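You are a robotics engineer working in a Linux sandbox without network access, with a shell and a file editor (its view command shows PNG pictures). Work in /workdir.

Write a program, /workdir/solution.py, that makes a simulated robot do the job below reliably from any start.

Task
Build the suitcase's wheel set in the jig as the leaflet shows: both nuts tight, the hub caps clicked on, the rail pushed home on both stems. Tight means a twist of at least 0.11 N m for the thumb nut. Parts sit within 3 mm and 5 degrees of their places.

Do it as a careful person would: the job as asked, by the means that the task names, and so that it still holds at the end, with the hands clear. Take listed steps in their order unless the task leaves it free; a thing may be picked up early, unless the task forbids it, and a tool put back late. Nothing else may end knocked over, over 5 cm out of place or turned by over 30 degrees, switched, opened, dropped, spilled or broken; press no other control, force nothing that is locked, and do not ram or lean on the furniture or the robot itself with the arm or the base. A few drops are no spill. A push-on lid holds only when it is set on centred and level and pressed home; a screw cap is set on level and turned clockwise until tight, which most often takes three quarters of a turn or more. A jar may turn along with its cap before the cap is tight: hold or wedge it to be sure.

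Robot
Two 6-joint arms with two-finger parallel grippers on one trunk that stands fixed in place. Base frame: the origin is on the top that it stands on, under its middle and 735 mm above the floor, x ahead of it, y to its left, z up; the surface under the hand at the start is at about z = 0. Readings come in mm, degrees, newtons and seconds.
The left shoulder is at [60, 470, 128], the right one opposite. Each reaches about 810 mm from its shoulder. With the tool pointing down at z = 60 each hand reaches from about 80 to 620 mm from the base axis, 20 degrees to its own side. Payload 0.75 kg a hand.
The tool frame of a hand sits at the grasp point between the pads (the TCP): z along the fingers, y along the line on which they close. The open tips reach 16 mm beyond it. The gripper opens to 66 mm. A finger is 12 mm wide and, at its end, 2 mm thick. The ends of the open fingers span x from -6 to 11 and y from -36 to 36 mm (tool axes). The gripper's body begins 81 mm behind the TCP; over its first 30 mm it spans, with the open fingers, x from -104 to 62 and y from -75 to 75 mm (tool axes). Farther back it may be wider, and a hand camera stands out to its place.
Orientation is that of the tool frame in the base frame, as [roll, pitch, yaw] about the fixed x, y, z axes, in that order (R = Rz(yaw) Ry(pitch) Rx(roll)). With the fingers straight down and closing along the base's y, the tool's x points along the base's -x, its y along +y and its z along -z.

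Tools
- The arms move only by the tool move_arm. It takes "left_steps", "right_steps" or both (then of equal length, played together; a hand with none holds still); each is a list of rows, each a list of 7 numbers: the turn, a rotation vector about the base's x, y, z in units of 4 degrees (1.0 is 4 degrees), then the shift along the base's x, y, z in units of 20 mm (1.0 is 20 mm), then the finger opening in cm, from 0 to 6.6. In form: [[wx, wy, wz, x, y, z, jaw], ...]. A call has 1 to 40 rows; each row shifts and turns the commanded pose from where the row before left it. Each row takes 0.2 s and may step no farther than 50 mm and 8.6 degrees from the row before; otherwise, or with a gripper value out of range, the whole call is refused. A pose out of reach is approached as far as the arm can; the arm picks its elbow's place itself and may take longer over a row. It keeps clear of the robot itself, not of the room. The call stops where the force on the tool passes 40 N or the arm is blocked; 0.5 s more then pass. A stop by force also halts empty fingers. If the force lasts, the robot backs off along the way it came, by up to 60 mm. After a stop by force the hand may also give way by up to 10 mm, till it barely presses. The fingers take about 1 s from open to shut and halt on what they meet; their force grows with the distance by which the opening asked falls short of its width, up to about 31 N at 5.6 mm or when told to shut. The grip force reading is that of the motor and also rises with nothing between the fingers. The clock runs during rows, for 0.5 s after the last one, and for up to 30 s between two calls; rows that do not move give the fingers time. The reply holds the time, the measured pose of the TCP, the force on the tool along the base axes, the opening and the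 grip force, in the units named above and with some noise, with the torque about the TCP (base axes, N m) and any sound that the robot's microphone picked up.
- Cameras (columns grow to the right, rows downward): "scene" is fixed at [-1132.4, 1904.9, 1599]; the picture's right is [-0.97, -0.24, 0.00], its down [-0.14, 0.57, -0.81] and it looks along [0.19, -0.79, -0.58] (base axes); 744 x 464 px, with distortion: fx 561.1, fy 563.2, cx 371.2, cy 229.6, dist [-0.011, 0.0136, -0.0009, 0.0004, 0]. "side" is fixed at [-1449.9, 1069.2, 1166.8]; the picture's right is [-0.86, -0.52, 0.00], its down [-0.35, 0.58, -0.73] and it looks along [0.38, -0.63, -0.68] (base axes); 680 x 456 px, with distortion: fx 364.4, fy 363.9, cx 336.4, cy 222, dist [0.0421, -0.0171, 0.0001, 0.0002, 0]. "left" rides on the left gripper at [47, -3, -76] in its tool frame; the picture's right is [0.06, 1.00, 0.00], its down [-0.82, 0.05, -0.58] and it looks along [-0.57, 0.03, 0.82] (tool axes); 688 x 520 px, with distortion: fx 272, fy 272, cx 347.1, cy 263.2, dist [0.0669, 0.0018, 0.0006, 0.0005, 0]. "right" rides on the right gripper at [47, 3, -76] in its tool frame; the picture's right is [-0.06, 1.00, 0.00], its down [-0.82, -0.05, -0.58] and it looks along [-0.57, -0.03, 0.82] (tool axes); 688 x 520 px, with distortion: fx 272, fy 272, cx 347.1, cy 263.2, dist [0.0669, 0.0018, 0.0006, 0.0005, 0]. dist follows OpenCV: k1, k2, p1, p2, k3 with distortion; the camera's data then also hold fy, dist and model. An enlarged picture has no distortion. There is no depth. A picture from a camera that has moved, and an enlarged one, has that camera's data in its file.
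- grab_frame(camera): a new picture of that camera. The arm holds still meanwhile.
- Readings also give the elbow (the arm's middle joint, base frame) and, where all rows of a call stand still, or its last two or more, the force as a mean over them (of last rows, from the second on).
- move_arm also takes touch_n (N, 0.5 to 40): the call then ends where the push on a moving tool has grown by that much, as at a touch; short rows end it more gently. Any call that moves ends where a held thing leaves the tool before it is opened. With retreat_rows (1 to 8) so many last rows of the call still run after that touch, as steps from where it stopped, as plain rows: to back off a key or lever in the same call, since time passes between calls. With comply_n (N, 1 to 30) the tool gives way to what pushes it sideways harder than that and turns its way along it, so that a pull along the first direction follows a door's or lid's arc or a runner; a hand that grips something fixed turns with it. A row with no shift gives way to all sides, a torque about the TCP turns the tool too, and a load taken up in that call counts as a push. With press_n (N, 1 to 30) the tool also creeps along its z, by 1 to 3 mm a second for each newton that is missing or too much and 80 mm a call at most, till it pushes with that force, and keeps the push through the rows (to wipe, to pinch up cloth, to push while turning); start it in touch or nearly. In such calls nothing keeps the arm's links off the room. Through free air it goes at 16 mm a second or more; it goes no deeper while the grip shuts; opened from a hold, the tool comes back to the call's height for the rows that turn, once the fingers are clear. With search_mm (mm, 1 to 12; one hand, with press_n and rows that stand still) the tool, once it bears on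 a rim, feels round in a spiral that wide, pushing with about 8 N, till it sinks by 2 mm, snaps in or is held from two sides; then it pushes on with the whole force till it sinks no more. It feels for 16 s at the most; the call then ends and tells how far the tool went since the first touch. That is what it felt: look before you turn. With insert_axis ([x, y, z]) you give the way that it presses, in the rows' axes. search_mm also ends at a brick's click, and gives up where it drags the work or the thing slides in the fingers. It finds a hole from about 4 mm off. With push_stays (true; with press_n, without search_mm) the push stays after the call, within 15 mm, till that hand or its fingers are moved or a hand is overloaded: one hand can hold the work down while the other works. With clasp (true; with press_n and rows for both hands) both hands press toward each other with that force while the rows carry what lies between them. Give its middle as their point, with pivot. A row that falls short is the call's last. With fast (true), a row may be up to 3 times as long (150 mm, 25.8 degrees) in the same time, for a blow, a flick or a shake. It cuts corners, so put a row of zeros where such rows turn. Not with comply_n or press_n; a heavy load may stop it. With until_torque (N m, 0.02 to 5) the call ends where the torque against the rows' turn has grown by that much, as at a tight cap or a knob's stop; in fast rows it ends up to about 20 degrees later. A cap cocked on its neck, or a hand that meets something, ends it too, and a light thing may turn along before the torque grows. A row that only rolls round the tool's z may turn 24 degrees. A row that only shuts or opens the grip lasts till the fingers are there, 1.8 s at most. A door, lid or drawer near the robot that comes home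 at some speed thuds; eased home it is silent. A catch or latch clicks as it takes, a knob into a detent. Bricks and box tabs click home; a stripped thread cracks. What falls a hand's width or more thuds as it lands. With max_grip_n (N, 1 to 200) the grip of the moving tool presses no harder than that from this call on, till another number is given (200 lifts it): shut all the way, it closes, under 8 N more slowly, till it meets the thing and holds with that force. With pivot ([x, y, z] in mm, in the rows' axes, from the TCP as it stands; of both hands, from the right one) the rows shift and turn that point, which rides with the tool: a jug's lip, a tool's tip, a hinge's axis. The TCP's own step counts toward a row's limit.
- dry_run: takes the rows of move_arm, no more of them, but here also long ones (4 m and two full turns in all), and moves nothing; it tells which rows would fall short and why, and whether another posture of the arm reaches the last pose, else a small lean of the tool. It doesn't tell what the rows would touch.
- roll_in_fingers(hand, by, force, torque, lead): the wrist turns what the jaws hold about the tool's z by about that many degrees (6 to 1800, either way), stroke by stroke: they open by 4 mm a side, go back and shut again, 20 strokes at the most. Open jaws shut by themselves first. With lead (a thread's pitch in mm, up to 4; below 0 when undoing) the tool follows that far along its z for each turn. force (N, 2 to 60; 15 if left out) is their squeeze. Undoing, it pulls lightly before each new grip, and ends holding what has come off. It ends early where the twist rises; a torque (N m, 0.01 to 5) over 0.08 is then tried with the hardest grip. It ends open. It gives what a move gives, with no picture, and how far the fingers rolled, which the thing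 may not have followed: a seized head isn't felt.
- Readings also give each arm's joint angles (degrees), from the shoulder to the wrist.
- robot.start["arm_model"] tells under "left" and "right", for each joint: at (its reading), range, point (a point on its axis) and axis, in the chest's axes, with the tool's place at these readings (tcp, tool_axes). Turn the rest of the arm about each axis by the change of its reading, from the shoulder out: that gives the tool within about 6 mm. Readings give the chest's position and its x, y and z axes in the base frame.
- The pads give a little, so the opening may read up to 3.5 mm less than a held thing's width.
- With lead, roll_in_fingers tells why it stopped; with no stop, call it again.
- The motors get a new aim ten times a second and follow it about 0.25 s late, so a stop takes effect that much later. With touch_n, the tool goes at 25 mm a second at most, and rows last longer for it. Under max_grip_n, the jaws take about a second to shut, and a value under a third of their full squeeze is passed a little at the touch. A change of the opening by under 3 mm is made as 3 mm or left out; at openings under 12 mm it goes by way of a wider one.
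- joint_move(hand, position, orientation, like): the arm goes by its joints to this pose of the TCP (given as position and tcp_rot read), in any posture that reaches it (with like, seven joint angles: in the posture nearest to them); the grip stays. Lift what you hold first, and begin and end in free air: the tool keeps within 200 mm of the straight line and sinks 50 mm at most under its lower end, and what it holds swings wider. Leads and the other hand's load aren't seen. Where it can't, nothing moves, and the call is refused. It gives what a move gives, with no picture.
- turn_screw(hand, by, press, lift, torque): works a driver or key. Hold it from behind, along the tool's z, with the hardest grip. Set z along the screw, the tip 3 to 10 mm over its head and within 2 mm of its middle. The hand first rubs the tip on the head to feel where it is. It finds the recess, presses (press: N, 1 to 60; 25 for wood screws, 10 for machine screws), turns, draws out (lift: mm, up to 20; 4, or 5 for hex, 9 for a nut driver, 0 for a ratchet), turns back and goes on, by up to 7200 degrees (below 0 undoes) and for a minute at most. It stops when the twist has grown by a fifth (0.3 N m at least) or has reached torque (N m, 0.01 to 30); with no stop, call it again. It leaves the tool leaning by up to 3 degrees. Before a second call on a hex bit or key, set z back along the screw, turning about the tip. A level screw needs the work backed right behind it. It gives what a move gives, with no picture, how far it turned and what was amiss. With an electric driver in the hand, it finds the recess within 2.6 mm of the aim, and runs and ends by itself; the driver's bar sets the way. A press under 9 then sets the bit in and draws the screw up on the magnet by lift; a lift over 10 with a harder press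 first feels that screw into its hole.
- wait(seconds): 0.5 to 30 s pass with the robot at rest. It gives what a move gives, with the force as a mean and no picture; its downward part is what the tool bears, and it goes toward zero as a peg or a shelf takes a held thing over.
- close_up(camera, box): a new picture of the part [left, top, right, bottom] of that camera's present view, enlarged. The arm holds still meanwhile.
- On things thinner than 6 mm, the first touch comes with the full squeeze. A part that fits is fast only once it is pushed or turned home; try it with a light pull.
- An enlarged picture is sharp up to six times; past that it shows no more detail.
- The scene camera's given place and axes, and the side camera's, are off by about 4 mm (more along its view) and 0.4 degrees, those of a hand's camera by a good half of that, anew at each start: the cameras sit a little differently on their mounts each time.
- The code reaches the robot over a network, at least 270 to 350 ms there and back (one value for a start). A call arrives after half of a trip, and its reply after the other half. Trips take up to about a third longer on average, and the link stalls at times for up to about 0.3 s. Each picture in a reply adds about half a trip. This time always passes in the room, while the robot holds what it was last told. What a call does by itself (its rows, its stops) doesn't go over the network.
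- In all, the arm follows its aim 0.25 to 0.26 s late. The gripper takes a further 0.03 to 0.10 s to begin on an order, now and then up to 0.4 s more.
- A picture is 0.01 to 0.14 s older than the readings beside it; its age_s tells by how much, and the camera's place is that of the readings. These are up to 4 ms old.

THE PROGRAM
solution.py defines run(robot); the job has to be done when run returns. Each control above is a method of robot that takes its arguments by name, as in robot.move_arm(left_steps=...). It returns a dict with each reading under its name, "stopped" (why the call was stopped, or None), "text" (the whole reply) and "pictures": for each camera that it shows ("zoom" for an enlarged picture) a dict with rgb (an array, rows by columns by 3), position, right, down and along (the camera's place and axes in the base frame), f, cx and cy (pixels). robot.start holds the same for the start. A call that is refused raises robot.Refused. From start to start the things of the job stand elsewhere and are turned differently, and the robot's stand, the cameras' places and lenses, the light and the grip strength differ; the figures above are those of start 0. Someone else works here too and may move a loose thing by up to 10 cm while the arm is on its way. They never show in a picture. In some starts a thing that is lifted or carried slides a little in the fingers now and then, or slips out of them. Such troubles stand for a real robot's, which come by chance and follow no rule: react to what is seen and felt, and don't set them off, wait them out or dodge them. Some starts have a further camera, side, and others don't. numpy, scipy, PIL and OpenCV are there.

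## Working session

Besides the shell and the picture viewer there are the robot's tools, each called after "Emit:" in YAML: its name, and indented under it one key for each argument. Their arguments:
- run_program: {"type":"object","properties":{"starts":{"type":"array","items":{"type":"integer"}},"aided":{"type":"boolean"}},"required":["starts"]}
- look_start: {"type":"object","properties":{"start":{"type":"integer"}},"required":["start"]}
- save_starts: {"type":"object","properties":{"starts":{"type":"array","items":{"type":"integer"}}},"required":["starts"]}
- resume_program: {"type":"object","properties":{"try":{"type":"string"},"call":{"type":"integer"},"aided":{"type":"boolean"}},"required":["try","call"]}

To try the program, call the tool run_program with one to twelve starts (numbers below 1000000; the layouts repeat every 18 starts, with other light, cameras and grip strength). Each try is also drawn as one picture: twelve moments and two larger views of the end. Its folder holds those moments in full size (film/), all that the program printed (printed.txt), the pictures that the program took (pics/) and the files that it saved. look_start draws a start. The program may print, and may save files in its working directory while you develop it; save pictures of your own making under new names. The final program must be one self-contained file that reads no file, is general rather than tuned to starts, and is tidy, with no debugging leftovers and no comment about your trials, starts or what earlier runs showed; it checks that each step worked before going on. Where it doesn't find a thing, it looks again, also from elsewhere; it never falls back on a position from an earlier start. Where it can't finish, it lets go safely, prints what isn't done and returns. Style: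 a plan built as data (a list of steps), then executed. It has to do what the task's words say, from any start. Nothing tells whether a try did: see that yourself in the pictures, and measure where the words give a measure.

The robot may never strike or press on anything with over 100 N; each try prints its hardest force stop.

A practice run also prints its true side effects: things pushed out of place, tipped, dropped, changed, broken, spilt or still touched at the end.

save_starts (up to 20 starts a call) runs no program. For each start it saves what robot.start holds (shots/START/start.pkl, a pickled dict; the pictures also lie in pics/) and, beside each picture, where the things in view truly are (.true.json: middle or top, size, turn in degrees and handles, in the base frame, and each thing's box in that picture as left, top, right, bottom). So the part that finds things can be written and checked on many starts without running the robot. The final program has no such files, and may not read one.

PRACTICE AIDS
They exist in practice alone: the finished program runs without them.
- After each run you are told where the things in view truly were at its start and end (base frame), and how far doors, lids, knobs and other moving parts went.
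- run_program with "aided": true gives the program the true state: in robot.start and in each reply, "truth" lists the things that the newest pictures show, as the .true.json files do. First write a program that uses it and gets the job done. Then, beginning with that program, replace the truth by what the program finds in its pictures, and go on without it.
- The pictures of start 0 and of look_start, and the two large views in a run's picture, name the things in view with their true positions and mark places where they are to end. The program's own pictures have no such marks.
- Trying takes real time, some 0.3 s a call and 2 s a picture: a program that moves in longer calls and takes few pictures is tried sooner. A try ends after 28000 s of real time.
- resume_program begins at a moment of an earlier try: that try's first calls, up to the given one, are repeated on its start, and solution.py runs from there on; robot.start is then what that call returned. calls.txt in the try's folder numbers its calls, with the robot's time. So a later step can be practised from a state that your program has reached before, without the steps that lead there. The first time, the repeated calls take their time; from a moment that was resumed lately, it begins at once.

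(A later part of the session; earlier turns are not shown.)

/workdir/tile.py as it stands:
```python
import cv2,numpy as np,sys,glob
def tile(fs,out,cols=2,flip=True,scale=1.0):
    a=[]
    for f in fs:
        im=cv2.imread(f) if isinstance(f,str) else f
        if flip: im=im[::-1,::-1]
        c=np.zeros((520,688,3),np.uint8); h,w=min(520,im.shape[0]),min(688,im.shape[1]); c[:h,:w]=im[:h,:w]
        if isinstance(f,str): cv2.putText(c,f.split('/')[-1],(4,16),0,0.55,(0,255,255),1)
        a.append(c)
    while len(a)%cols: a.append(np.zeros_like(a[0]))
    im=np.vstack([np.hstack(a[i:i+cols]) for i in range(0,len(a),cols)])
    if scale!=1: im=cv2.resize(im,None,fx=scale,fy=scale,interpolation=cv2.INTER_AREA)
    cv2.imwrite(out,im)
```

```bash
        """The pose, at this turn of the tool, that puts the thing's foot there."""
        pose = make_pose(foot, yaw, self.pitch * unit(yaw - 90)[:2])
        pose[:3] -= axes_of(pose) @ self.foot
        return pose


class Job:
    def __init__(self, robot):
        self.robot = robot
        self.arms = {side: Arm(robot, side) for side in ("left", "right")}
        self.arm = self.arms["right"]
        self.busy = None

    def note(self, *words):
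        pass

    # -- getting about

    def high(self, arm, pose, z=TRAVEL):
        """This pose at travelling height, drawn in toward the shoulder as far as need be."""
        pose = at_height(pose, max(z, pose[2]))
        while arm.joints_for(pose)[2] < 28:
            pose[:3] -= 4 * unit(arm.bearing_to(pose))
        return pose

    def rise(self, arm):
        here = arm.pose
        if here[2] < TRAVEL - 10:
            clear = here + [*(-min(HOVER, TRAVEL - here[2]) * axes_of(here)[:, 2]), 0, 0, 0]
            arm.move(self.high(arm, clear, 0), self.high(arm, clear), step=25)
        if arm.lost:
            arm.restart(self.high(arm, arm.pose + [0, 0, 5, 0, 0, 0]))

    def travel(self, arm, pose):
        """Go to a pose over the top of everything, with the other arm out of the way."""
        if self.busy not in (arm, None):
            self.park(self.busy)
        self.busy = arm
        if apart(arm.pose, pose) > 12 or abs(arm.pose[3] - pose[3]) > 12 or arm.lost:
            self.rise(arm)
            arrived = arm.move(self.high(arm, pose), pose)
        else:
            arrived = arm.move(pose, step=25)
        if not arrived:
            raise Setback("the arm was stopped on its way")

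    def park(self, arm):
        self.rise(arm)
        parking = PARKING[arm.side]
        over = self.high(arm, (arm.pose + parking) / 2, parking[2])
        arm.move(self.high(arm, arm.pose, 220), over, parking)

    # -- the survey

    def survey(self):
        left = self.arms["left"]
        left.restart(self.high(left, left.pose, 300))
        left.move(PARKING["left"])
        pictures, marks = {}, {}
        for side in ("left", "right"):
            arm, shots = self.arms[side], []
            if side == "left":
                self.park(self.arms["right"])
            for pose in SURVEY[side]:
                self.travel(arm, np.array(pose, float))
                shots.append((arm.reading, arm.picture()))
            *marks[side], misfit = arm.calibrate(shots)
            pictures[side] = [picture for _, picture in shots]
            self.note("calibrated", side, len(marks[side][0]), misfit, arm.errors)
        self.align_arms(marks)
        plans = {side: [Plan.below(self.arms[side].view_of(p)) for p in pictures[side]] for side in pictures}
        jig = find_jig([fit for plan in plans["right"] for fit in detect(plan, SCREW)])
        if jig is None:
            raise Setback("the jig was not found")
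        self.middle, self.yaw = jig
        self.stations = self.middle * [1, 1, 0] + POCKET_PLACES @ about(2, self.yaw).T
        self.bench = Bench(plans["right"] + plans["left"])
        self.note("jig", self.middle, self.yaw, [(t.kind.name, *t.foot[:2].round().tolist()) for t in self.bench.things])

    def align_arms(self, marks):
        """Turn each arm's world about its shoulder until the landmarks that both saw fall together."""
        def swung(side, angle):
            shoulder = SHOULDERS[side][:2]
            return (marks[side][1] - shoulder) @ about(2, angle)[:2, :2].T + shoulder

        angles = np.zeros(2)
        for gate in (40, 15, 5):
            near = apart(swung("left", angles[0])[:, None], swung("right", angles[1])[None]) < gate
            i, j = np.nonzero(near & (marks["left"][0][:, None] == marks["right"][0]))
            angles = least_squares(lambda a: np.append(swung("left", a[0])[i] - swung("right", a[1])[j], 0.3 * a),
                                   angles, loss="soft_l1").x
        self.arms["left"].errors[0] += angles[0]
        self.arms["right"].errors[0] += angles[1]
        self.note("aligned", angles, len(i))

    # -- finding and taking loose parts

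    def sight(self, view, thing):
        """Update a loose thing from a view; how far it has moved, or None if it does not show."""
        kind = thing.kind
        others = [t for t in self.bench.things if t.kind is kind and t is not thing]
        plan = Plan.around(view, thing.foot, 150, thing.foot[2] + kind.face)
        fits = [f for f in detect(plan, kind) if all(apart(f.centre, t.foot) > 10 for t in others)
                and apart(f.centre, self.stations).min() > 30]
        if not fits:
            return None
        fit = min(fits, key=lambda f: apart(f.centre, thing.foot))
        moved = apart(fit.centre, thing.foot)
        thing.foot, thing.yaw = fit.centre - [0, 0, kind.face], fit.yaw
        self.note("sight", kind.name, thing.foot, moved, fit.growth, fit.share)
        return moved

    def choose_grasp(self, thing, upright):
        arms = [self.arm] if upright else self.arms.values()
        options = sorted((grasp[0] + (0.5 if arm is not self.busy else 0), arm.side, *grasp[1:])
                         for arm in arms for grasp in grasps(self.bench, arm, thing, upright))
        for cost, side, *grasp in options[:25]:
            arm, pose = self.arms[side], grasp_pose(thing, *grasp)
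            if upright and cost > 6:
                break
            cramped = min(apart(pose, (0, 0)), apart(pose, SHOULDERS[side])) < 240
            if not cramped or arm.permits(self.high(arm, arm.pose), self.high(arm, hover_over(pose)), hover_over(pose), pose):
                self.note("grasp", thing.kind.name, side, cost, np.array(grasp))
                return arm, grasp
        return None, None

    def pick(self, thing, upright=True):
        """Take a thing; None if the right hand cannot take it upright."""
        for _ in range(4):
            arm, grasp = self.choose_grasp(thing, upright)
            if arm is None:
                return None
            yaw = thing.yaw
            arm.opening = FULL_OPENING
            self.travel(arm, hover_over(grasp_pose(thing, *grasp)))
            moved = self.sight(arm.look(), thing)
            if moved is None:
                raise Setback(f"a {thing.kind.name} is not where it was")
            if moved < 10 and (thing.kind is not LEG or abs(wrap(thing.yaw - yaw)) < 8):
                if thing.kind is LEG:
                    grasp[0] += wrap(thing.yaw - yaw)
                return arm, self.close_on(arm, thing, grasp_pose(thing, *grasp))
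        raise Setback(f"a {thing.kind.name} keeps moving")

    def close_on(self, arm, thing, pose):
        kind = thing.kind
        arm.opening = opening_for(kind)
        back = -np.append(axes_of(pose)[:, 2], [0, 0, 0])
        arm.move(pose + (kind.height - kind.tips + 6) * back, step=20)
        arm.move(pose + 3 * back, step=12)
        arm.move(pose, step=6)
        self.note("at grasp", arm.pose - pose)
        if abs(arm.pose[2] - pose[2]) > 3.5:
            raise Setback(f"the fingers did not get down round the {kind.name}")
        arm.grip(0)
        self.note("gap", arm.gap, arm.pose - pose)
        if not -5 < arm.gap - kind.width < 2:
            raise Setback(f"the {kind.name} is not in the fingers")
        axes = axes_of(arm.pose)
        foot = (thing.foot - arm.pose[:3]) @ axes
        pitch = np.degrees(np.arcsin(-axes[2, 0]))
        hold = Hold(thing, foot * [1, 0, 1], thing.yaw - arm.pose[3], pitch)
        self.bench.things.remove(thing)
        self.check_hold(arm, hold)
        return hold

    def check_hold(self, arm, hold):
        """Measure where the thing sits in the fingers."""
        kind = hold.thing.kind
        if not -5 < arm.gap - kind.width < 2:
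            raise Setback(f"the {kind.name} has slipped out")
        outline, colour, face = (BEARING.outline, RED, BEARING.face) if hold.thing.fitted else (kind.outline, kind.colour, kind.face)
        guess = arm.carried(hold.foot) + [0, 0, face]
        view = arm.look_closely(guess, np.linalg.norm(outline.points, axis=1).max() + 8)
        fit = view.fit(outline, colour, guess, arm.pose[3] + hold.yaw, 3.0)
        self.note("hold", kind.name, hold.foot, fit and ((fit.centre - guess), fit.yaw - arm.pose[3] - hold.yaw, fit.growth, fit.share))
        if fit and fit.share > 0.35:
            hold.foot = (fit.centre - [0, 0, face] - arm.pose[:3]) @ axes_of(arm.pose)
            hold.yaw = fit.yaw - arm.pose[3]

    def let_go(self, arm, hold):
        arm.relax()
        arm.grip(hold.thing.kind.width + 12)

    def set_down(self, arm, hold):
        """Put a held thing on a free spot where the right hand can work on it upright."""
        thing, options = hold.thing, []
        spots = np.moveaxis(np.mgrid[120:520:12, -500:110:12, :1], 0, -1).reshape(-1, 3).astype(float)
        room, reach = self.bench.room(spots + [0, 0, 2]), apart(spots, SHOULDERS["right"])
        fine = (room > thing.kind.width / 2 + 8) & (reach > 260) & (reach < 530) & (apart(spots, (0, 0)) > 170)
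        costs = apart(spots, arm.pose) / 300 - np.minimum(room, 60) / 15
        for spot, cost in sorted(zip(spots[fine].tolist(), costs[fine]), key=lambda option: option[1]):
            for turn in (0, -25, 25, -50, 50, -90, 90, -140, 140):
                yaw = arm.bearing_to(spot) + turn + (180 if hold.pitch < -3 else 0)
                pose = hold.pose_for(spot, arm.bearing_to(spot) + wrap(yaw - arm.bearing_to(spot)))
                if arm.reaches(pose, 32) and arm.reaches(hover_over(pose), 28):
                    middles, radii = Thing(thing.kind, np.array(spot), yaw + hold.yaw).discs()
                    hand = pose[:3] + hand_points(opening_for(thing.kind)) @ axes_of(pose).T
                    tight = max(0, 14 - (self.bench.room(middles) - radii).min()) + max(0, 8 - self.bench.room(hand).min())
                    options.append((cost + tight + abs(turn) / 100, spot, pose.tolist()))
            if len(options) > 150:
                break
        if not options:
            raise Setback("there is no free spot")
        cost, spot, pose = min(options)
        pose = np.array(pose)
        self.note("set down", spot, cost, pose)
        self.travel(arm, hover_over(pose))
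        if arm.gap < thing.kind.width - 5:
            raise Setback(f"the {thing.kind.name} has slipped out")
        arm.move(pose + [0, 0, 10, 0, 0, 0], step=20)
        arm.move(pose - [0, 0, 1.5, 0, 0, 0], step=5)
        thing.foot, thing.yaw = arm.carried(hold.foot) * [1, 1, 0], arm.pose[3] + hold.yaw
        self.let_go(arm, hold)
        self.bench.things.append(thing)

    def bring_in(self, thing):
        """Ferry a thing to where the right hand can work on it upright."""
        taken = self.pick(thing, upright=False)
        if taken is None:
            raise Setback(f"a {thing.kind.name} is out of reach")
        self.set_down(*taken)

    def next_loose(self, kind):
        loose = [t for t in self.bench.things if t.kind is kind and t.foot[2] < BOARD_TOP + 2]
        if not loose:
            raise Setback(f"no {kind.name} was found")
        return min(loose, key=lambda t: (not t.fitted, apart(t.foot, SHOULDERS["right"])))

    def fetch(self, thing):
        """Take a thing upright in the right hand."""
        for _ in range(3):
            taken = self.pick(thing)
            if taken:
                return taken[1]
            self.bring_in(thing)
        raise Setback(f"a {thing.kind.name} cannot be taken")

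    # -- putting parts together

    def engage(self, hold, place, rim, yaw, depth=5.0):
        """Lower the held thing onto a rim at this place, until it is a little way in."""
        arm = self.arm
        target = np.array([*place[:2], rim - depth])
        self.travel(arm, hold.pose_for(target + [0, 0, depth + 25], yaw))
        self.check_hold(arm, hold)
        if hold.thing.kind is LEG:
            yaw += wrap(self.yaw - hold.yaw - yaw)
        arm.move(arm.raised(hold.pose_for(target, yaw), depth + 4), step=10)
        arm.steer(hold.foot, target)
        self.note("engaged", arm.carried(hold.foot) - target)
        return hold.pose_for(target, yaw)

    def sink(self, hold, pose, foot, push, step=10):
        """Go on down to this height of the foot and beyond it; how much too high the foot stays."""
        arm = self.arm
        lowered = at_height(pose, foot - (axes_of(pose) @ hold.foot)[2] - push)
        arm.move(lowered, step=step, onward=True, rest=2)
        excess = arm.carried(hold.foot)[2] - foot
        self.note("sunk", foot, push, excess, arm.pose - pose, arm.reply.get("right_mean force"), arm.gap)
        return excess

    def inspect(self, kind, place, foot, yaw=0.0, outline=None):
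        """How far from this place a part shows, seen aslant so that a wrong height shifts it."""
        arm, centre = self.arm, np.array([*place[:2], foot + kind.face])
        arm.opening = FULL_OPENING
        arm.move(make_pose((*arm.pose[:2], max(centre[2] + 35, AXLE_TIP + 30)), arm.pose[3]), step=20)
        view = arm.look_closely(centre, np.linalg.norm(kind.outline.points, axis=1).max() + 10)
        fit = view.fit(kind.outline, kind.colour, centre, yaw, 4.0)
        self.note("inspect", kind.name, fit and (fit.centre - centre, fit.yaw - yaw, fit.growth, fit.share), view.place - centre)
        return fit

    def seat_axle(self, station):
        arm, hold = self.arm, self.fetch(self.next_loose(AXLE))
        pose = self.engage(hold, self.stations[station], BOARD_TOP, self.yaw + 35, depth=2.0)
        for turn in range(10):
            pose[3] -= 7 * (turn > 0)
            if self.sink(hold, pose, AXLE_FOOT, 3, step=3) < 2.5:
                break
        self.sink(hold, pose, AXLE_FOOT, 5)
        self.let_go(arm, hold)
        fit = self.inspect(AXLE, self.stations[station], AXLE_FOOT)
        self.stations[station, :2] = fit.centre[:2]

    def press_bearing(self):
        arm, wheel = self.arm, self.next_loose(WHEEL)
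        if self.choose_grasp(wheel, True)[0] is None:
            self.bring_in(wheel)
        hold = self.fetch(self.next_loose(BEARING))
        yaw = self.choose_grasp(wheel, True)[1][0]
        self.travel(arm, make_pose(wheel.foot + [0, 0, 95], yaw))
        self.sight(arm.look(), wheel)
        pose = self.engage(hold, wheel.foot, WHEEL.height, yaw, depth=3.0)
        self.sink(hold, pose, 6, 8, step=4)
        self.let_go(arm, hold)
        arm.move(make_pose(wheel.foot + [0, 0, 42], yaw), step=10)
        arm.grip(13)
        for push in (0, 8, 16, 20):
            arm.move(make_pose(wheel.foot + [0, 0, BEARING.height + FINGERTIP - push], yaw), step=5, onward=push > 0, rest=2)
            self.note("pressed", push, arm.pose - make_pose(wheel.foot + [0, 0, BEARING.height + FINGERTIP], yaw), arm.reply.get("right_mean force"))
        arm.move(make_pose(wheel.foot + [0, 0, 45], yaw), step=10)
        wheel.fitted = True
        self.inspect(BEARING, wheel.foot, 0)

    def slide_on(self, kind, station, seat):
        arm, hold = self.arm, self.fetch(self.next_loose(kind))
        yaw = self.yaw
        if kind is LEG:
            yaw = 40 + wrap(self.yaw - hold.yaw - 40)
        pose = self.engage(hold, self.stations[station], AXLE_TIP, yaw)
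        self.sink(hold, pose, AXLE_TIP - 10, 0, step=5)
        self.sink(hold, pose, seat, 4)
        self.let_go(arm, hold)
        self.inspect(BEARING if kind is WHEEL else kind, self.stations[station], seat, self.yaw)

    def screw_nut(self, station):
        arm, hold = self.arm, self.fetch(self.next_loose(NUT))
        pose = self.engage(hold, self.stations[station], AXLE_TIP, self.yaw + 40, depth=3.0)
        self.sink(hold, pose, AXLE_TIP - 2, 4)
        for _ in range(4):
            arm.read(self.robot.roll_in_fingers(hand="right", by=1800, force=15, torque=0.2, lead=1.25))
            self.note("rolled", arm.pose, arm.gap)
            if "twist" in arm.reply["text"]:
                break
        arm.forget()
        arm.opening = arm.gap
        self.inspect(NUT, self.stations[station], NUT_SEAT)

    def click_cap(self, station):
        arm, hold = self.arm, self.fetch(self.next_loose(CAP))
        pose = self.engage(hold, self.stations[station], NUT_SEAT + NUT.height, self.yaw, depth=3.0)
        for push in (0, 8, 16):
            self.sink(hold, pose, CAP_SEAT, push, step=4)
        self.let_go(arm, hold)
        self.inspect(CAP, self.stations[station], CAP_SEAT)


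BOTH = (0, 1)
PLAN = [("survey the bench", Job.survey, ())]
PLAN += [(f"axle {n + 1} in its pocket", Job.seat_axle, (n,)) for n in BOTH]
for n in BOTH:
    PLAN += [(f"bearing {n + 1} in its wheel", Job.press_bearing, ()), (f"lower wheel {n + 1}", Job.slide_on, (WHEEL, n, LOWER_WHEEL))]
PLAN += [(f"leg {n + 1}", Job.slide_on, (LEG, n, LEG_SEAT)) for n in BOTH]
for n in BOTH:
    PLAN += [(f"bearing {n + 3} in its wheel", Job.press_bearing, ()), (f"upper wheel {n + 1}", Job.slide_on, (WHEEL, n, UPPER_WHEEL))]
PLAN += [(f"washer {n + 1}", Job.slide_on, (WASHER, n, WASHER_SEAT)) for n in BOTH]
PLAN += [(f"thumb nut {n + 1}", Job.screw_nut, (n,)) for n in BOTH]
PLAN += [(f"hub cap {n + 1}", Job.click_cap, (n,)) for n in BOTH]


def run(robot):
    job = Job(robot)
    for name, action, arguments in PLAN:
        action(job, *arguments)
E
cat > m/z_dev.py <<'E'


# ---- development wrapper (not part of the final program)
import pickle, os, re, traceback, json, time
cv2.setNumThreads(1)
np.set_printoptions(precision=2, suppress=True, linewidth=200)
CFG = @CFG@
class Proxy:
    def __init__(s, robot): s._r, s.n, s.start, s.Refused, s.t = robot, 0, robot.start, robot.Refused, 0; s.log = open('log.txt', 'w', buffering=1); s.first = None
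    def __getattr__(s, name):
        if name.startswith('_'): raise AttributeError(name)
        def call(**k):
            s.n += 1
            try: r = getattr(s._r, name)(**k)
            except s.Refused as e: print(f'  !{s.n} {name} refused {e}', file=s.log); raise
            s.t = r.get('t', s.t)
            for l in r.get('text', '').split('\n'):
                if name not in ('grab_frame', 'close_up') and l and not re.match(r'(t:|left_|right_|chest|(left|right) joints allow|stops so far|truth)', l): print(f'  #{s.n} {name}: {l[:330]}', file=s.log)
            return r
        return call
def fmt(w):
    if isinstance(w, (tuple, list)): return '(' + ' '.join(fmt(x) for x in w) + ')'
    if isinstance(w, (float, np.floating)): return f'{w:.2f}'
    return re.sub(r'\s+', ' ', str(w))
Job.note = lambda s, *w: print(f'{s.robot.n}', *map(fmt, w), file=s.robot.log)
KN = {k.name: k for k in PARTS}
def save(job, i):
    st = dict(arms={s: {k: v for k, v in a.__dict__.items() if k not in ('robot', 'reply')} for s, a in job.arms.items()}, busy=job.busy and job.busy.side, n=job.robot.n, step=i)
    def plain(v):
        if isinstance(v, Thing): return ('THING', id(v), {**v.__dict__, 'kind': v.kind.name})
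        if isinstance(v, Bench): return ('BENCH', plain(v.__dict__))
        if isinstance(v, dict): return {k: plain(x) for k, x in v.items()}
        if isinstance(v, list): return [plain(x) for x in v]
        if isinstance(v, np.ndarray) and v.size > 1e5: return v.astype(np.float16)
        return v
    st['job'] = plain({k: v for k, v in job.__dict__.items() if k not in ('robot', 'arms', 'arm', 'busy')})
    st['pics'] = {s: {**p, 'rgb': p['rgb'] * 0} for s, p in job.robot.start['pictures'].items() if s in job.arms}
    import gzip; pickle.dump(st, gzip.open(f'state{i}.pkl.gz', 'wb', 1))
def restore(job, f):
    import gzip; st = pickle.load(gzip.open(f)); memo = {}
    def live(v):
        if isinstance(v, tuple) and v and isinstance(v[0], str) and v[0] == 'THING': return memo.setdefault(v[1], Thing(**{**v[2], 'kind': KN[v[2]['kind']]}))
        if isinstance(v, tuple) and v and isinstance(v[0], str) and v[0] == 'BENCH': b = Bench.__new__(Bench); b.__dict__.update(live(v[1])); return b
        if isinstance(v, dict): return {k: live(x) for k, x in v.items()}
        if isinstance(v, list): return [live(x) for x in v]
        if isinstance(v, np.ndarray) and v.dtype == np.float16: return v.astype(np.float32)
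        return v
    job.__dict__.update(live(st['job'])); job.busy = job.arms.get(st['busy']); job.robot.n = st['n']
    for s, a in job.arms.items(): a.__dict__.update(st['arms'][s])
    job.robot.start = {**job.robot.start, 'pictures': st['pics']}
    return st['step']
def run(robot):
    robot = Proxy(robot); job = Job(robot); first = 0
    if CFG.get('resume'): first = restore(job, '/workdir/' + CFG['resume'])
    try:
        for i, (name, action, arguments) in list(enumerate(PLAN))[first:CFG.get('last')]:
            if i:
                job.arm.read(robot.wait(seconds=0.5)) if i != first else None
                save(job, i)
            print(f'== {i} {name} (call {robot.n}, t {robot.t:.0f}, cpu {time.process_time():.0f})', file=robot.log)
            job.attempt(action, arguments) if hasattr(job, 'attempt') else action(job, *arguments)
        print('DONE'); print('DONE', file=robot.log)
    except Exception as e:
        print('FAILED', i, name, repr(e)); print('FAILED', traceback.format_exc()[-700:], file=robot.log)
E
cat > mk.py <<'E'
import sys
s=''.join(open(f'm/{f}.py').read() for f in ('a_kin','b_vis','c_arm','d_world','e_job'))
if 'final' not in sys.argv:
    cfg={k:(int(v) if v.isdigit() else v) for k,v in (a.split('=') for a in sys.argv[1:])}
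    s+=open('m/z_dev.py').read().replace('@CFG@',repr(cfg))
open('solution.py','w').write(s); compile(s,'solution.py','exec')
E
python mk.py last=9; python -c "import solution"; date
```

```text
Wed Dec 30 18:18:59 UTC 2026
```

Emit:
run_program:
  starts: [0]

```text
start 0: the program ran to its end; ended at 447 s after 271 calls; force stops 0; side effects: none; picture: runs/013_start0/film.png
truly, at the start (base frame, mm): wheel axle middle [218.0, -242.0, 31.0], turned -92.0 degrees; wheel bearing middle [515.0, 189.0, 7.0], turned -99.0 degrees; suitcase wheel middle [609.0, 58.0, 6.0], turned 13.0 degrees; wheel bearing middle [273.0, 148.0, 7.0], turned -6.0 degrees; suitcase wheel middle [147.0, -38.0, 6.0], turned -86.0 degrees; castor leg middle [363.0, 32.0, 7.0], turned -95.0 degrees; wheel washer middle [428.0, -366.0, 20.0], turned -103.0 degrees; wheel axle middle [541.0, -476.0, 31.0], turned 143.0 degrees; wheel bearing middle [455.0, -194.0, 7.0], turned 115.0 degrees; suitcase wheel middle [227.0, 38.0, 6.0], turned 140.0 degrees; suitcase wheel middle [467.0, -89.0, 6.0], turned -60.0 degrees; castor leg middle [127.0, 65.0, 7.0], turned 6.0 degrees; wheel washer middle [414.0, -426.0, 20.0], turned -103.0 degrees; castor rail middle [110.0, -256.0, 22.0], turned 77.0 degrees; thumb nut middle [302.0, -342.0, 5.0], turned 116.0 degrees; hub cap middle [467.0, -493.0, 6.0], turned 48.0 degrees
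truly, at the end (base frame, mm): wheel axle middle [362.0, -262.0, 25.0], turned 139.0 degrees; wheel bearing middle [515.0, 189.0, 7.0], turned -99.0 degrees; suitcase wheel middle [609.0, 58.0, 6.0], turned 13.0 degrees; wheel bearing middle [273.0, 148.0, 7.0], turned -6.0 degrees; suitcase wheel middle [389.0, -240.0, 37.0], turned -161.0 degrees; castor leg middle [363.0, 32.0, 7.0], turned -95.0 degrees; wheel axle middle [383.0, -94.0, 46.0], turned 176.0 degrees; wheel bearing middle [391.0, -240.0, 39.0], turned 88.0 degrees; suitcase wheel middle [376.0, -89.0, 51.0], turned 81.0 degrees; wheel bearing middle [371.0, -89.0, 53.0], turned -82.0 degrees; suitcase wheel middle [467.0, -89.0, 6.0], turned -60.0 degrees; castor leg middle [127.0, 65.0, 7.0], turned 6.0 degrees; castor rail middle [110.0, -256.0, 22.0], turned 77.0 degrees; thumb nut middle [302.0, -342.0, 5.0], turned 116.0 degrees; hub cap middle [467.0, -493.0, 6.0], turned 48.0 degrees; thumb nut middle [464.0, -250.0, 5.0], turned 112.0 degrees
FAILED 7 leg 1 Setback('the fingers did not get down round the leg')
```

```bash
cd /workdir; cat $(ls -d runs/*_start0 | tail -1)/log.txt | cut -c1-330
```

```text
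== 0 survey the bench (call 0, t 0, cpu 1)
31 calibrated left 41 0.03 [-0. 0.11 0. 1.87 0.52 -0.08 0.98 0.54 -2.31 -0.17 0.13]
70 calibrated right 77 0.08 [ 0.06 0.03 -0.51 2.08 3.38 -2.32 3.03 1.34 -3.59 -0.15 -0.12]
70 aligned [-0.93 -1.15] 139
70 jig [ 328.69 -175.05 18. ] -0.48 ((axle 212.00 -241.00) (axle 534.00 -478.00) (wheel 223.00 38.00) (wheel 142.00 -37.00) (wheel 462.00 -90.00) (wheel 605.00 56.00) (bearing 454.00 10.00) (bearing 269.00 148.00) (bearing 448.00 -194.00) (bearing 511.00 187.00) (leg 392.00 34.00) (leg 113.00 96.00) (washer 421.00 -367.00) (wash
== 1 axle 1 in its pocket (call 71, t 154, cpu 45)
71 grasp axle right 0.00 [56.5 0. 0. ]
73 sight axle [ 211.38 -241.03 0. ] 0.36 0.09 0.92
76 at grasp [ 0.01 1.56 1.45 0.35 0.31 -0.19]
77 gap 6.80 [ 0.11 1.36 1.04 0.25 0.3 -0.19]
78 hold axle [ 1.5 -0. 47.04] ([-0.19 -0.31 0. ] -0.00 0.04 0.56)
81 hold axle [ 1.86 -0.01 47.03] ([-0.43 0.05 0. ] -0.00 0.23 0.48)
90 engaged [1.82 0.36 2.77]
91 sunk 12.00 3 6.04 [ 1.7 0.74 2.06 0.25 0.34 -0.9 ] (-3.47 -2.51 18.61) 6.50
92 sunk 12.00 3 6.07 [ 2.74 1.93 2.1 0.38 0.78 -1.16] (-1.98 -0.77 16.06) 6.50
93 sunk 12.00 3 5.88 [ 2.94 2.16 1.91 -0.18 0.92 -1.12] (-1.46 -0.11 15.32) 6.50
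94 sunk 12.00 3 5.75 [ 3.25 2.21 1.78 -0.27 0.82 -1.26] (-0.13 -0.60 16.27) 6.50
95 sunk 12.00 3 5.64 [ 3.26 2.2 1.67 0.15 0.84 -1.33] (1.13 0.74 17.95) 6.50
96 sunk 12.00 3 5.18 [ 3.15 1.85 1.19 -0.22 0.91 -1.18] (0.04 0.22 14.99) 6.50
97 sunk 12.00 3 4.78 [ 3.05 1.83 0.79 -0.1 0.83 -1.2 ] (0.50 -0.71 14.87) 6.80
98 sunk 12.00 3 4.61 [ 2.94 1.66 0.61 0.11 0.85 -1.08] (1.19 0.15 15.97) 6.50
99 sunk 12.00 3 4.52 [ 3.04 1.58 0.51 0.12 0.97 -1.07] (-1.60 -1.26 14.61) 6.50
100 sunk 12.00 3 4.43 [ 3.04 1.56 0.41 -0.38 0.88 -1.08] (-0.97 -1.48 14.47) 6.50
101 sunk 12.00 5 4.33 [ 3.05 1.56 0.31 -0.48 0.87 -1.08] (-0.51 -1.28 18.30) 6.50
105 inspect axle ([ 2.14 -0.52 0. ] 0.00 0.35 0.35) [-36.09 31.72 164.17]
== 2 axle 2 in its pocket (call 106, t 210, cpu 45)
106 grasp axle right 0.00 [-0.99 0. 0. ]
109 sight axle [ 533.68 -477.97 0. ] 0.30 0.35 0.92
112 at grasp [ 0.89 -0.49 -0.47 -0.19 -0.01 0.06]
113 gap 6.50 [ 1.2 -0.81 -0.61 -0.09 -0.01 -0.14]
114 hold axle [ 1.32 0. 45.39] ([0.13 0.17 0. ] 0.00 0.34 0.50)
117 hold axle [ 1.2 0.17 45.39] ([-0.87 -0.27 0. ] -0.00 -0.04 0.40)
126 engaged [-1.41 -0.06 -1.72]
127 sunk 12.00 3 1.09 [ 0.81 1.28 -2.91 -0.05 0.3 -0.17] (1.82 2.37 14.95) 6.50
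128 sunk 12.00 5 0.82 [ 1.43 1.47 -3.16 -0.06 0.54 -0.37] (2.54 3.58 15.52) 6.50
132 inspect axle ([-0.85 0.38 0. ] 0.00 0.18 0.50) [-40.29 -21.58 162.16]
== 3 bearing 1 in its wheel (call 133, t 250, cpu 46)
  #134 dry_run: every row is in reach
134 grasp wheel right 0.00 [79.26 0. 0. ]
134 grasp bearing right 0.00 [35.36 0. 0. ]
137 sight bearing [ 448.58 -194.46 0. ] 0.30 -0.32 1.00
140 at grasp [ 0.77 0.74 0.36 -0.04 0.07 -0.01]
141 gap 20.50 [ 0.67 0.65 0.46 0.06 0.07 -0.01]
142 hold bearing [ 0.94 -0. 22.46] ([ 0.22 -0.1 0. ] 0.00 -0.30 1.00)
  #143 dry_run: every row is in reach
143 grasp wheel right 0.00 [79.26 0. 0. ]
146 sight wheel [141.22 -36.72 0. ] 1.04 -0.33 0.81
148 hold bearing [ 0.81 -0.21 22.46] ([-0.48 -0.42 0. ] -0.00 -0.33 1.00)
152 engaged [-0.34 -0.47 -1.26]
153 sunk 6 8 -1.61 [ 0.06 2.34 -4.6 0.12 0.65 -0.28] (-0.83 0.65 15.53) 20.50
158 pressed 0 [ 1.37 3.35 4.51 0.06 0.61 -0.24] (1.08 3.33 15.80)
159 pressed 8 [ 1.34 3.38 1.31 0.03 1.12 -0.27] (0.79 0.56 16.66)
160 pressed 16 [ 1.53 3.89 -1.19 0.09 1.6 -0.39] (-1.27 -2.61 24.71)
161 pressed 20 [ 1.89 5.28 -1.36 0.08 1.99 -0.48] (-0.76 -2.45 33.46)
164 inspect bearing ([0.51 1.42 0. ] -0.00 -0.14 0.40) [-14.45 -48.57 171.04]
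== 4 lower wheel 1 (call 165, t 295, cpu 46)
  #166 dry_run: every row is in reach
166 grasp wheel right 0.00 [79.38 0. 0. ]
168 sight wheel [141.92 -31.56 0. ] 5.21 -0.34 1.00
171 at grasp [ 0.47 -0.54 -0.97 -0.3 -0.26 0.01]
172 gap 50.20 [ 0.05 0.13 -1.81 -0.12 -0.21 -0.21]
173 hold wheel [ 0.09 0. 16.19] ([-0.45 0.21 0. ] -0.00 -0.62 1.00)
176 hold wheel [-0.03 0.48 16.19] ([-0.36 -0.19 0. ] 0.00 -0.69 1.00)
181 engaged [-0.22 0.17 -0.25]
182 sunk 64.00 0 -0.72 [ 0.59 0.46 -5.72 0.05 -0.13 0.05] (0.33 0.71 2.34) 50.20
183 sunk 20.00 4 14.21 [ 7.17 4.62 -34.81 -0.24 1.89 -2.11] (0.00 1.06 24.75) 50.20
187 inspect bearing ([0.19 0.29 0. ] 0.00 -0.09 0.44) [-40.72 9.95 150.57]
== 5 bearing 2 in its wheel (call 188, t 327, cpu 46)
  #189 dry_run: every row is in reach
189 grasp wheel right 0.00 [72.26 0. 0. ]
189 grasp bearing right 0.56 [50.6 14. 50.6]
192 sight bearing [454.09 10.44 0. ] 0.67 -0.32 1.00
195 at grasp [-0.7 -1.17 -2.09 -0.2 -0.44 0.35]
196 gap 20.50 [ 0.25 -0.38 -1.86 -0.22 -0.14 0.09]
197 hold bearing [ 2.34 0. 21.18] ([-0.28 -0.22 0. ] -0.00 -0.41 1.00)
197 set down (192.00 -44.00 0.00) -3.10 [191.34 -46.37 21.12 72.78 13.22 -4.1 ]
  #204 dry_run: every row is in reach
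204 grasp bearing right 0.00 [72.74 0. 0. ]
206 sight bearing [192.05 -44.35 0. ] 0.18 -0.44 1.00
209 at grasp [ 0.26 0.3 -0.09 0.16 -0.05 0. ]
210 gap 20.10 [-0.25 0.31 -0.38 -0.04 -0.02 0.09]
211 hold bearing [ 0.21 -0. 21.62] ([-0.56 -0.5 0. ] 0.00 -0.59 1.00)
  #212 dry_run: every row is in reach
212 grasp wheel right 0.00 [72.26 0. 0. ]
215 sight wheel [222.2 38.09 0. ] 0.47 -0.31 0.81
217 hold bearing [ 0.85 0.38 21.62] ([ 0.07 -0.21 0. ] 0.00 -0.61 0.96)
226 engaged [ 0.32 -0.51 -0.12]
227 sunk 6 8 0.94 [ 1.21 2.29 -2.05 -0.02 0.64 -0.25] (0.90 1.74 14.56) 20.10
232 pressed 0 [ 0.48 0.32 3.86 -0.09 0.12 -0.06] (-0.72 -1.31 10.13)
233 pressed 8 [ 1.47 2.31 2.41 -0.13 0.87 -0.34] (0.15 1.99 16.86)
234 pressed 16 [ 2.45 4.49 2.09 -0.16 1.52 -0.58] (0.54 4.53 23.38)
235 pressed 20 [ 2.69 4.99 1.81 -0.18 1.9 -0.73] (0.18 2.32 25.59)
238 inspect bearing ([-0.14 -2. 0. ] -0.00 0.30 0.33) [-19.9 -46.42 168.25]
== 6 lower wheel 2 (call 239, t 400, cpu 47)
  #240 dry_run: every row is in reach
240 grasp wheel right 0.00 [72.3 0. 0. ]
242 sight wheel [227.08 49.63 0. ] 12.53 -0.31 1.00
  #243 dry_run: every row is in reach
243 grasp wheel right 0.00 [72.18 0. 0. ]
246 sight wheel [227.11 49.94 0. ] 0.31 -0.33 1.00
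249 at grasp [ 0.44 -0.22 -0.6 0.01 -0.19 -0.05]
250 gap 50.90 [ 0.23 -0.6 -1.09 0.01 -0.16 0.05]
251 hold wheel [-0.55 0. 16.91] ([0.1 0.45 0. ] 0.00 0.13 0.35)
254 hold wheel [-1.01 0.04 16.91] ([-0.7 -0.09 0. ] -0.00 0.05 0.33)
257 engaged [ 0.15 -0.74 5.37]
258 sunk 64.00 0 8.97 [ 4.28 2.31 3.95 -0.21 1.02 -1.19] (3.70 3.30 11.60) 50.90
259 sunk 20.00 4 -2.61 [ -0.82 3.79 -51.61 0.1 0.32 -0.12] (1.73 4.44 9.93) 43.30
263 inspect bearing ([0.62 1.76 0. ] -0.00 0.28 0.54) [-51.22 8.68 149.43]
== 7 leg 1 (call 264, t 435, cpu 48)
  #265 dry_run: every row is in reach
265 grasp leg right 0.04 [109.84 0. 0. ]
268 sight leg [112.82 96.82 0. ] 0.76 -0.07 0.92
271 at grasp [ 0.81 -0.39 -4.33 -0.18 -0.31 0.01]
FAILED b, *arguments)
                                                                   ~~~~~~^^^^^^^^^^^^^^^^^
  File "solution.py", line 1107, in slide_on
    arm, hold = self.arm, self.fetch(self.next_loose(kind))
                          ~~~~~~~~~~^^^^^^^^^^^^^^^^^^^^^^^
  File "solution.py", line 1034, in fetch
    taken = self.pick(thing)
  File "solution.py", line 943, in pick
    return arm, self.close_on(arm, thing, grasp_pose(thing, *grasp))
                ~~~~~~~~~~~~~^^^^^^^^^^^^^^^^^^^^^^^^^^^^^^^^^^^^^^^
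  File "solution.py", line 955, in close_on
    raise Setback(f"the fingers did not get down round the {kind.name}")
<run_path>.Setback: the fingers did not get down round the leg
```

```bash
cd /workdir; python -c "
from tile import tile
import glob
tile([glob.glob(f'runs/013_start0/pics/{n:03d}_*.png')[0] for n in (81,105,132,148,164,176,187,238)],'v/a.png',4,True,0.7)"; sed -n 1,40p src/x3.py | head -30; cat fr4.py | head -30
```

```text
def run(robot):
    log=[]; rng=np.random.default_rng(2); h='right'
    try:
        a=Arm0(robot,h,log)
        def jm(p,R,tag='jm'):
            a.r=robot.joint_move(hand=h,position=list(map(float,p)),orientation=Rot.from_matrix(R).as_euler('xyz',degrees=True).tolist()); a.p,a.R=np.array(p,float),R
            log.append(dict(kind='move',h=h,tag=tag,cmd=(a.p,a.R),r=strip(a.r),wall=time.time()))
        jm([370,-245,130],DOWN)
        q=ik(h,a.p,a.R)
        for s in (1,-1):
            for i in range(22):
                q=q+s*np.array([.3,.3,-.3,.3,.3,.3]); a.go([fk(h,q)],3,tag='sweep')
        a.jaw=0.0
        a.go([(np.array([290,-200,70.]),DOWN)],6,tag='above')
        a.go([(np.array([290,-200,32.]),DOWN)],3,tag='near')
        q=ik(h,a.p,a.R)
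        for i in range(6):
            q=q+[0,.7,0,0,0,0]; a.go([fk(h,q)],3,tag='press2')
        for i in range(5):
            q=q+[0,.7,.9,0,0,0]; a.go([fk(h,q)],3,tag='press23')
        for j,d in ((0,.5),(3,2),(4,2),(5,2)):
            for s in (1,1,-1,-1,-1,-1,1,1):
                q=q+np.eye(6)[j]*d*s; a.go([fk(h,q)],3,tag=f'side{j}')
        a.go([(np.array([290,-200,120.]),DOWN)],3,tag='up')
    finally:
        pickle.dump(log,open('log.pkl','wb'))
import sys; exec(open('src/e_kin.py').read())
exec(open('fr1.py').read().split('LL=pickle')[0].split('\n',1)[1])
h='right'; off=None
L=pickle.load(open(sys.argv[1]+'/log.pkl','rb'))
dp=np.zeros(3); dR=np.eye(3)
for e in L:
    r=e['r']; p,R=rpose(r,h); q=ik(h,p,R); pc,Rc=e['cmd']
    qc=ik(h,pc+dp,Rc@dR); w=np.concatenate([r.get(h+'_mean force',r[h+'_contact_force']),r[h+'_wrist_torque']])
    f=lambda v:' '.join(f'{x:5.1f}' for x in v); Z=rz(q[0]).T
    if e['tag'] not in('sweep','jm','side5','up'): print(e['tag'][:7].ljust(7),'e',f(qc-q),'|dp',f(Z@(pc+dp-p)),'|F',f(Z@w[:3]),'|M',np.round(Z@w[3:],2),'|t200',f(-(jac(h,q,200).T@w)[:5]),'STOP' if r['stopped'] else '')
    if r['stopped']: dp=p-pc; dR=Rc.T@RTraceback (most recent call last):
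  File "<string>", line 4, in <module>
    tile([glob.glob(f'runs/013_start0/pics/{n:03d}_*.png')[0] for n in (81,105,132,148,164,176,187,238)],'v/a.png',4,True,0.7)
          ~~~~~~~~~~~~~~~~~~~~~~~~~~~~~~~~~~~~~~~~~~~~~~~~^^^
IndexError: list index out of range
```

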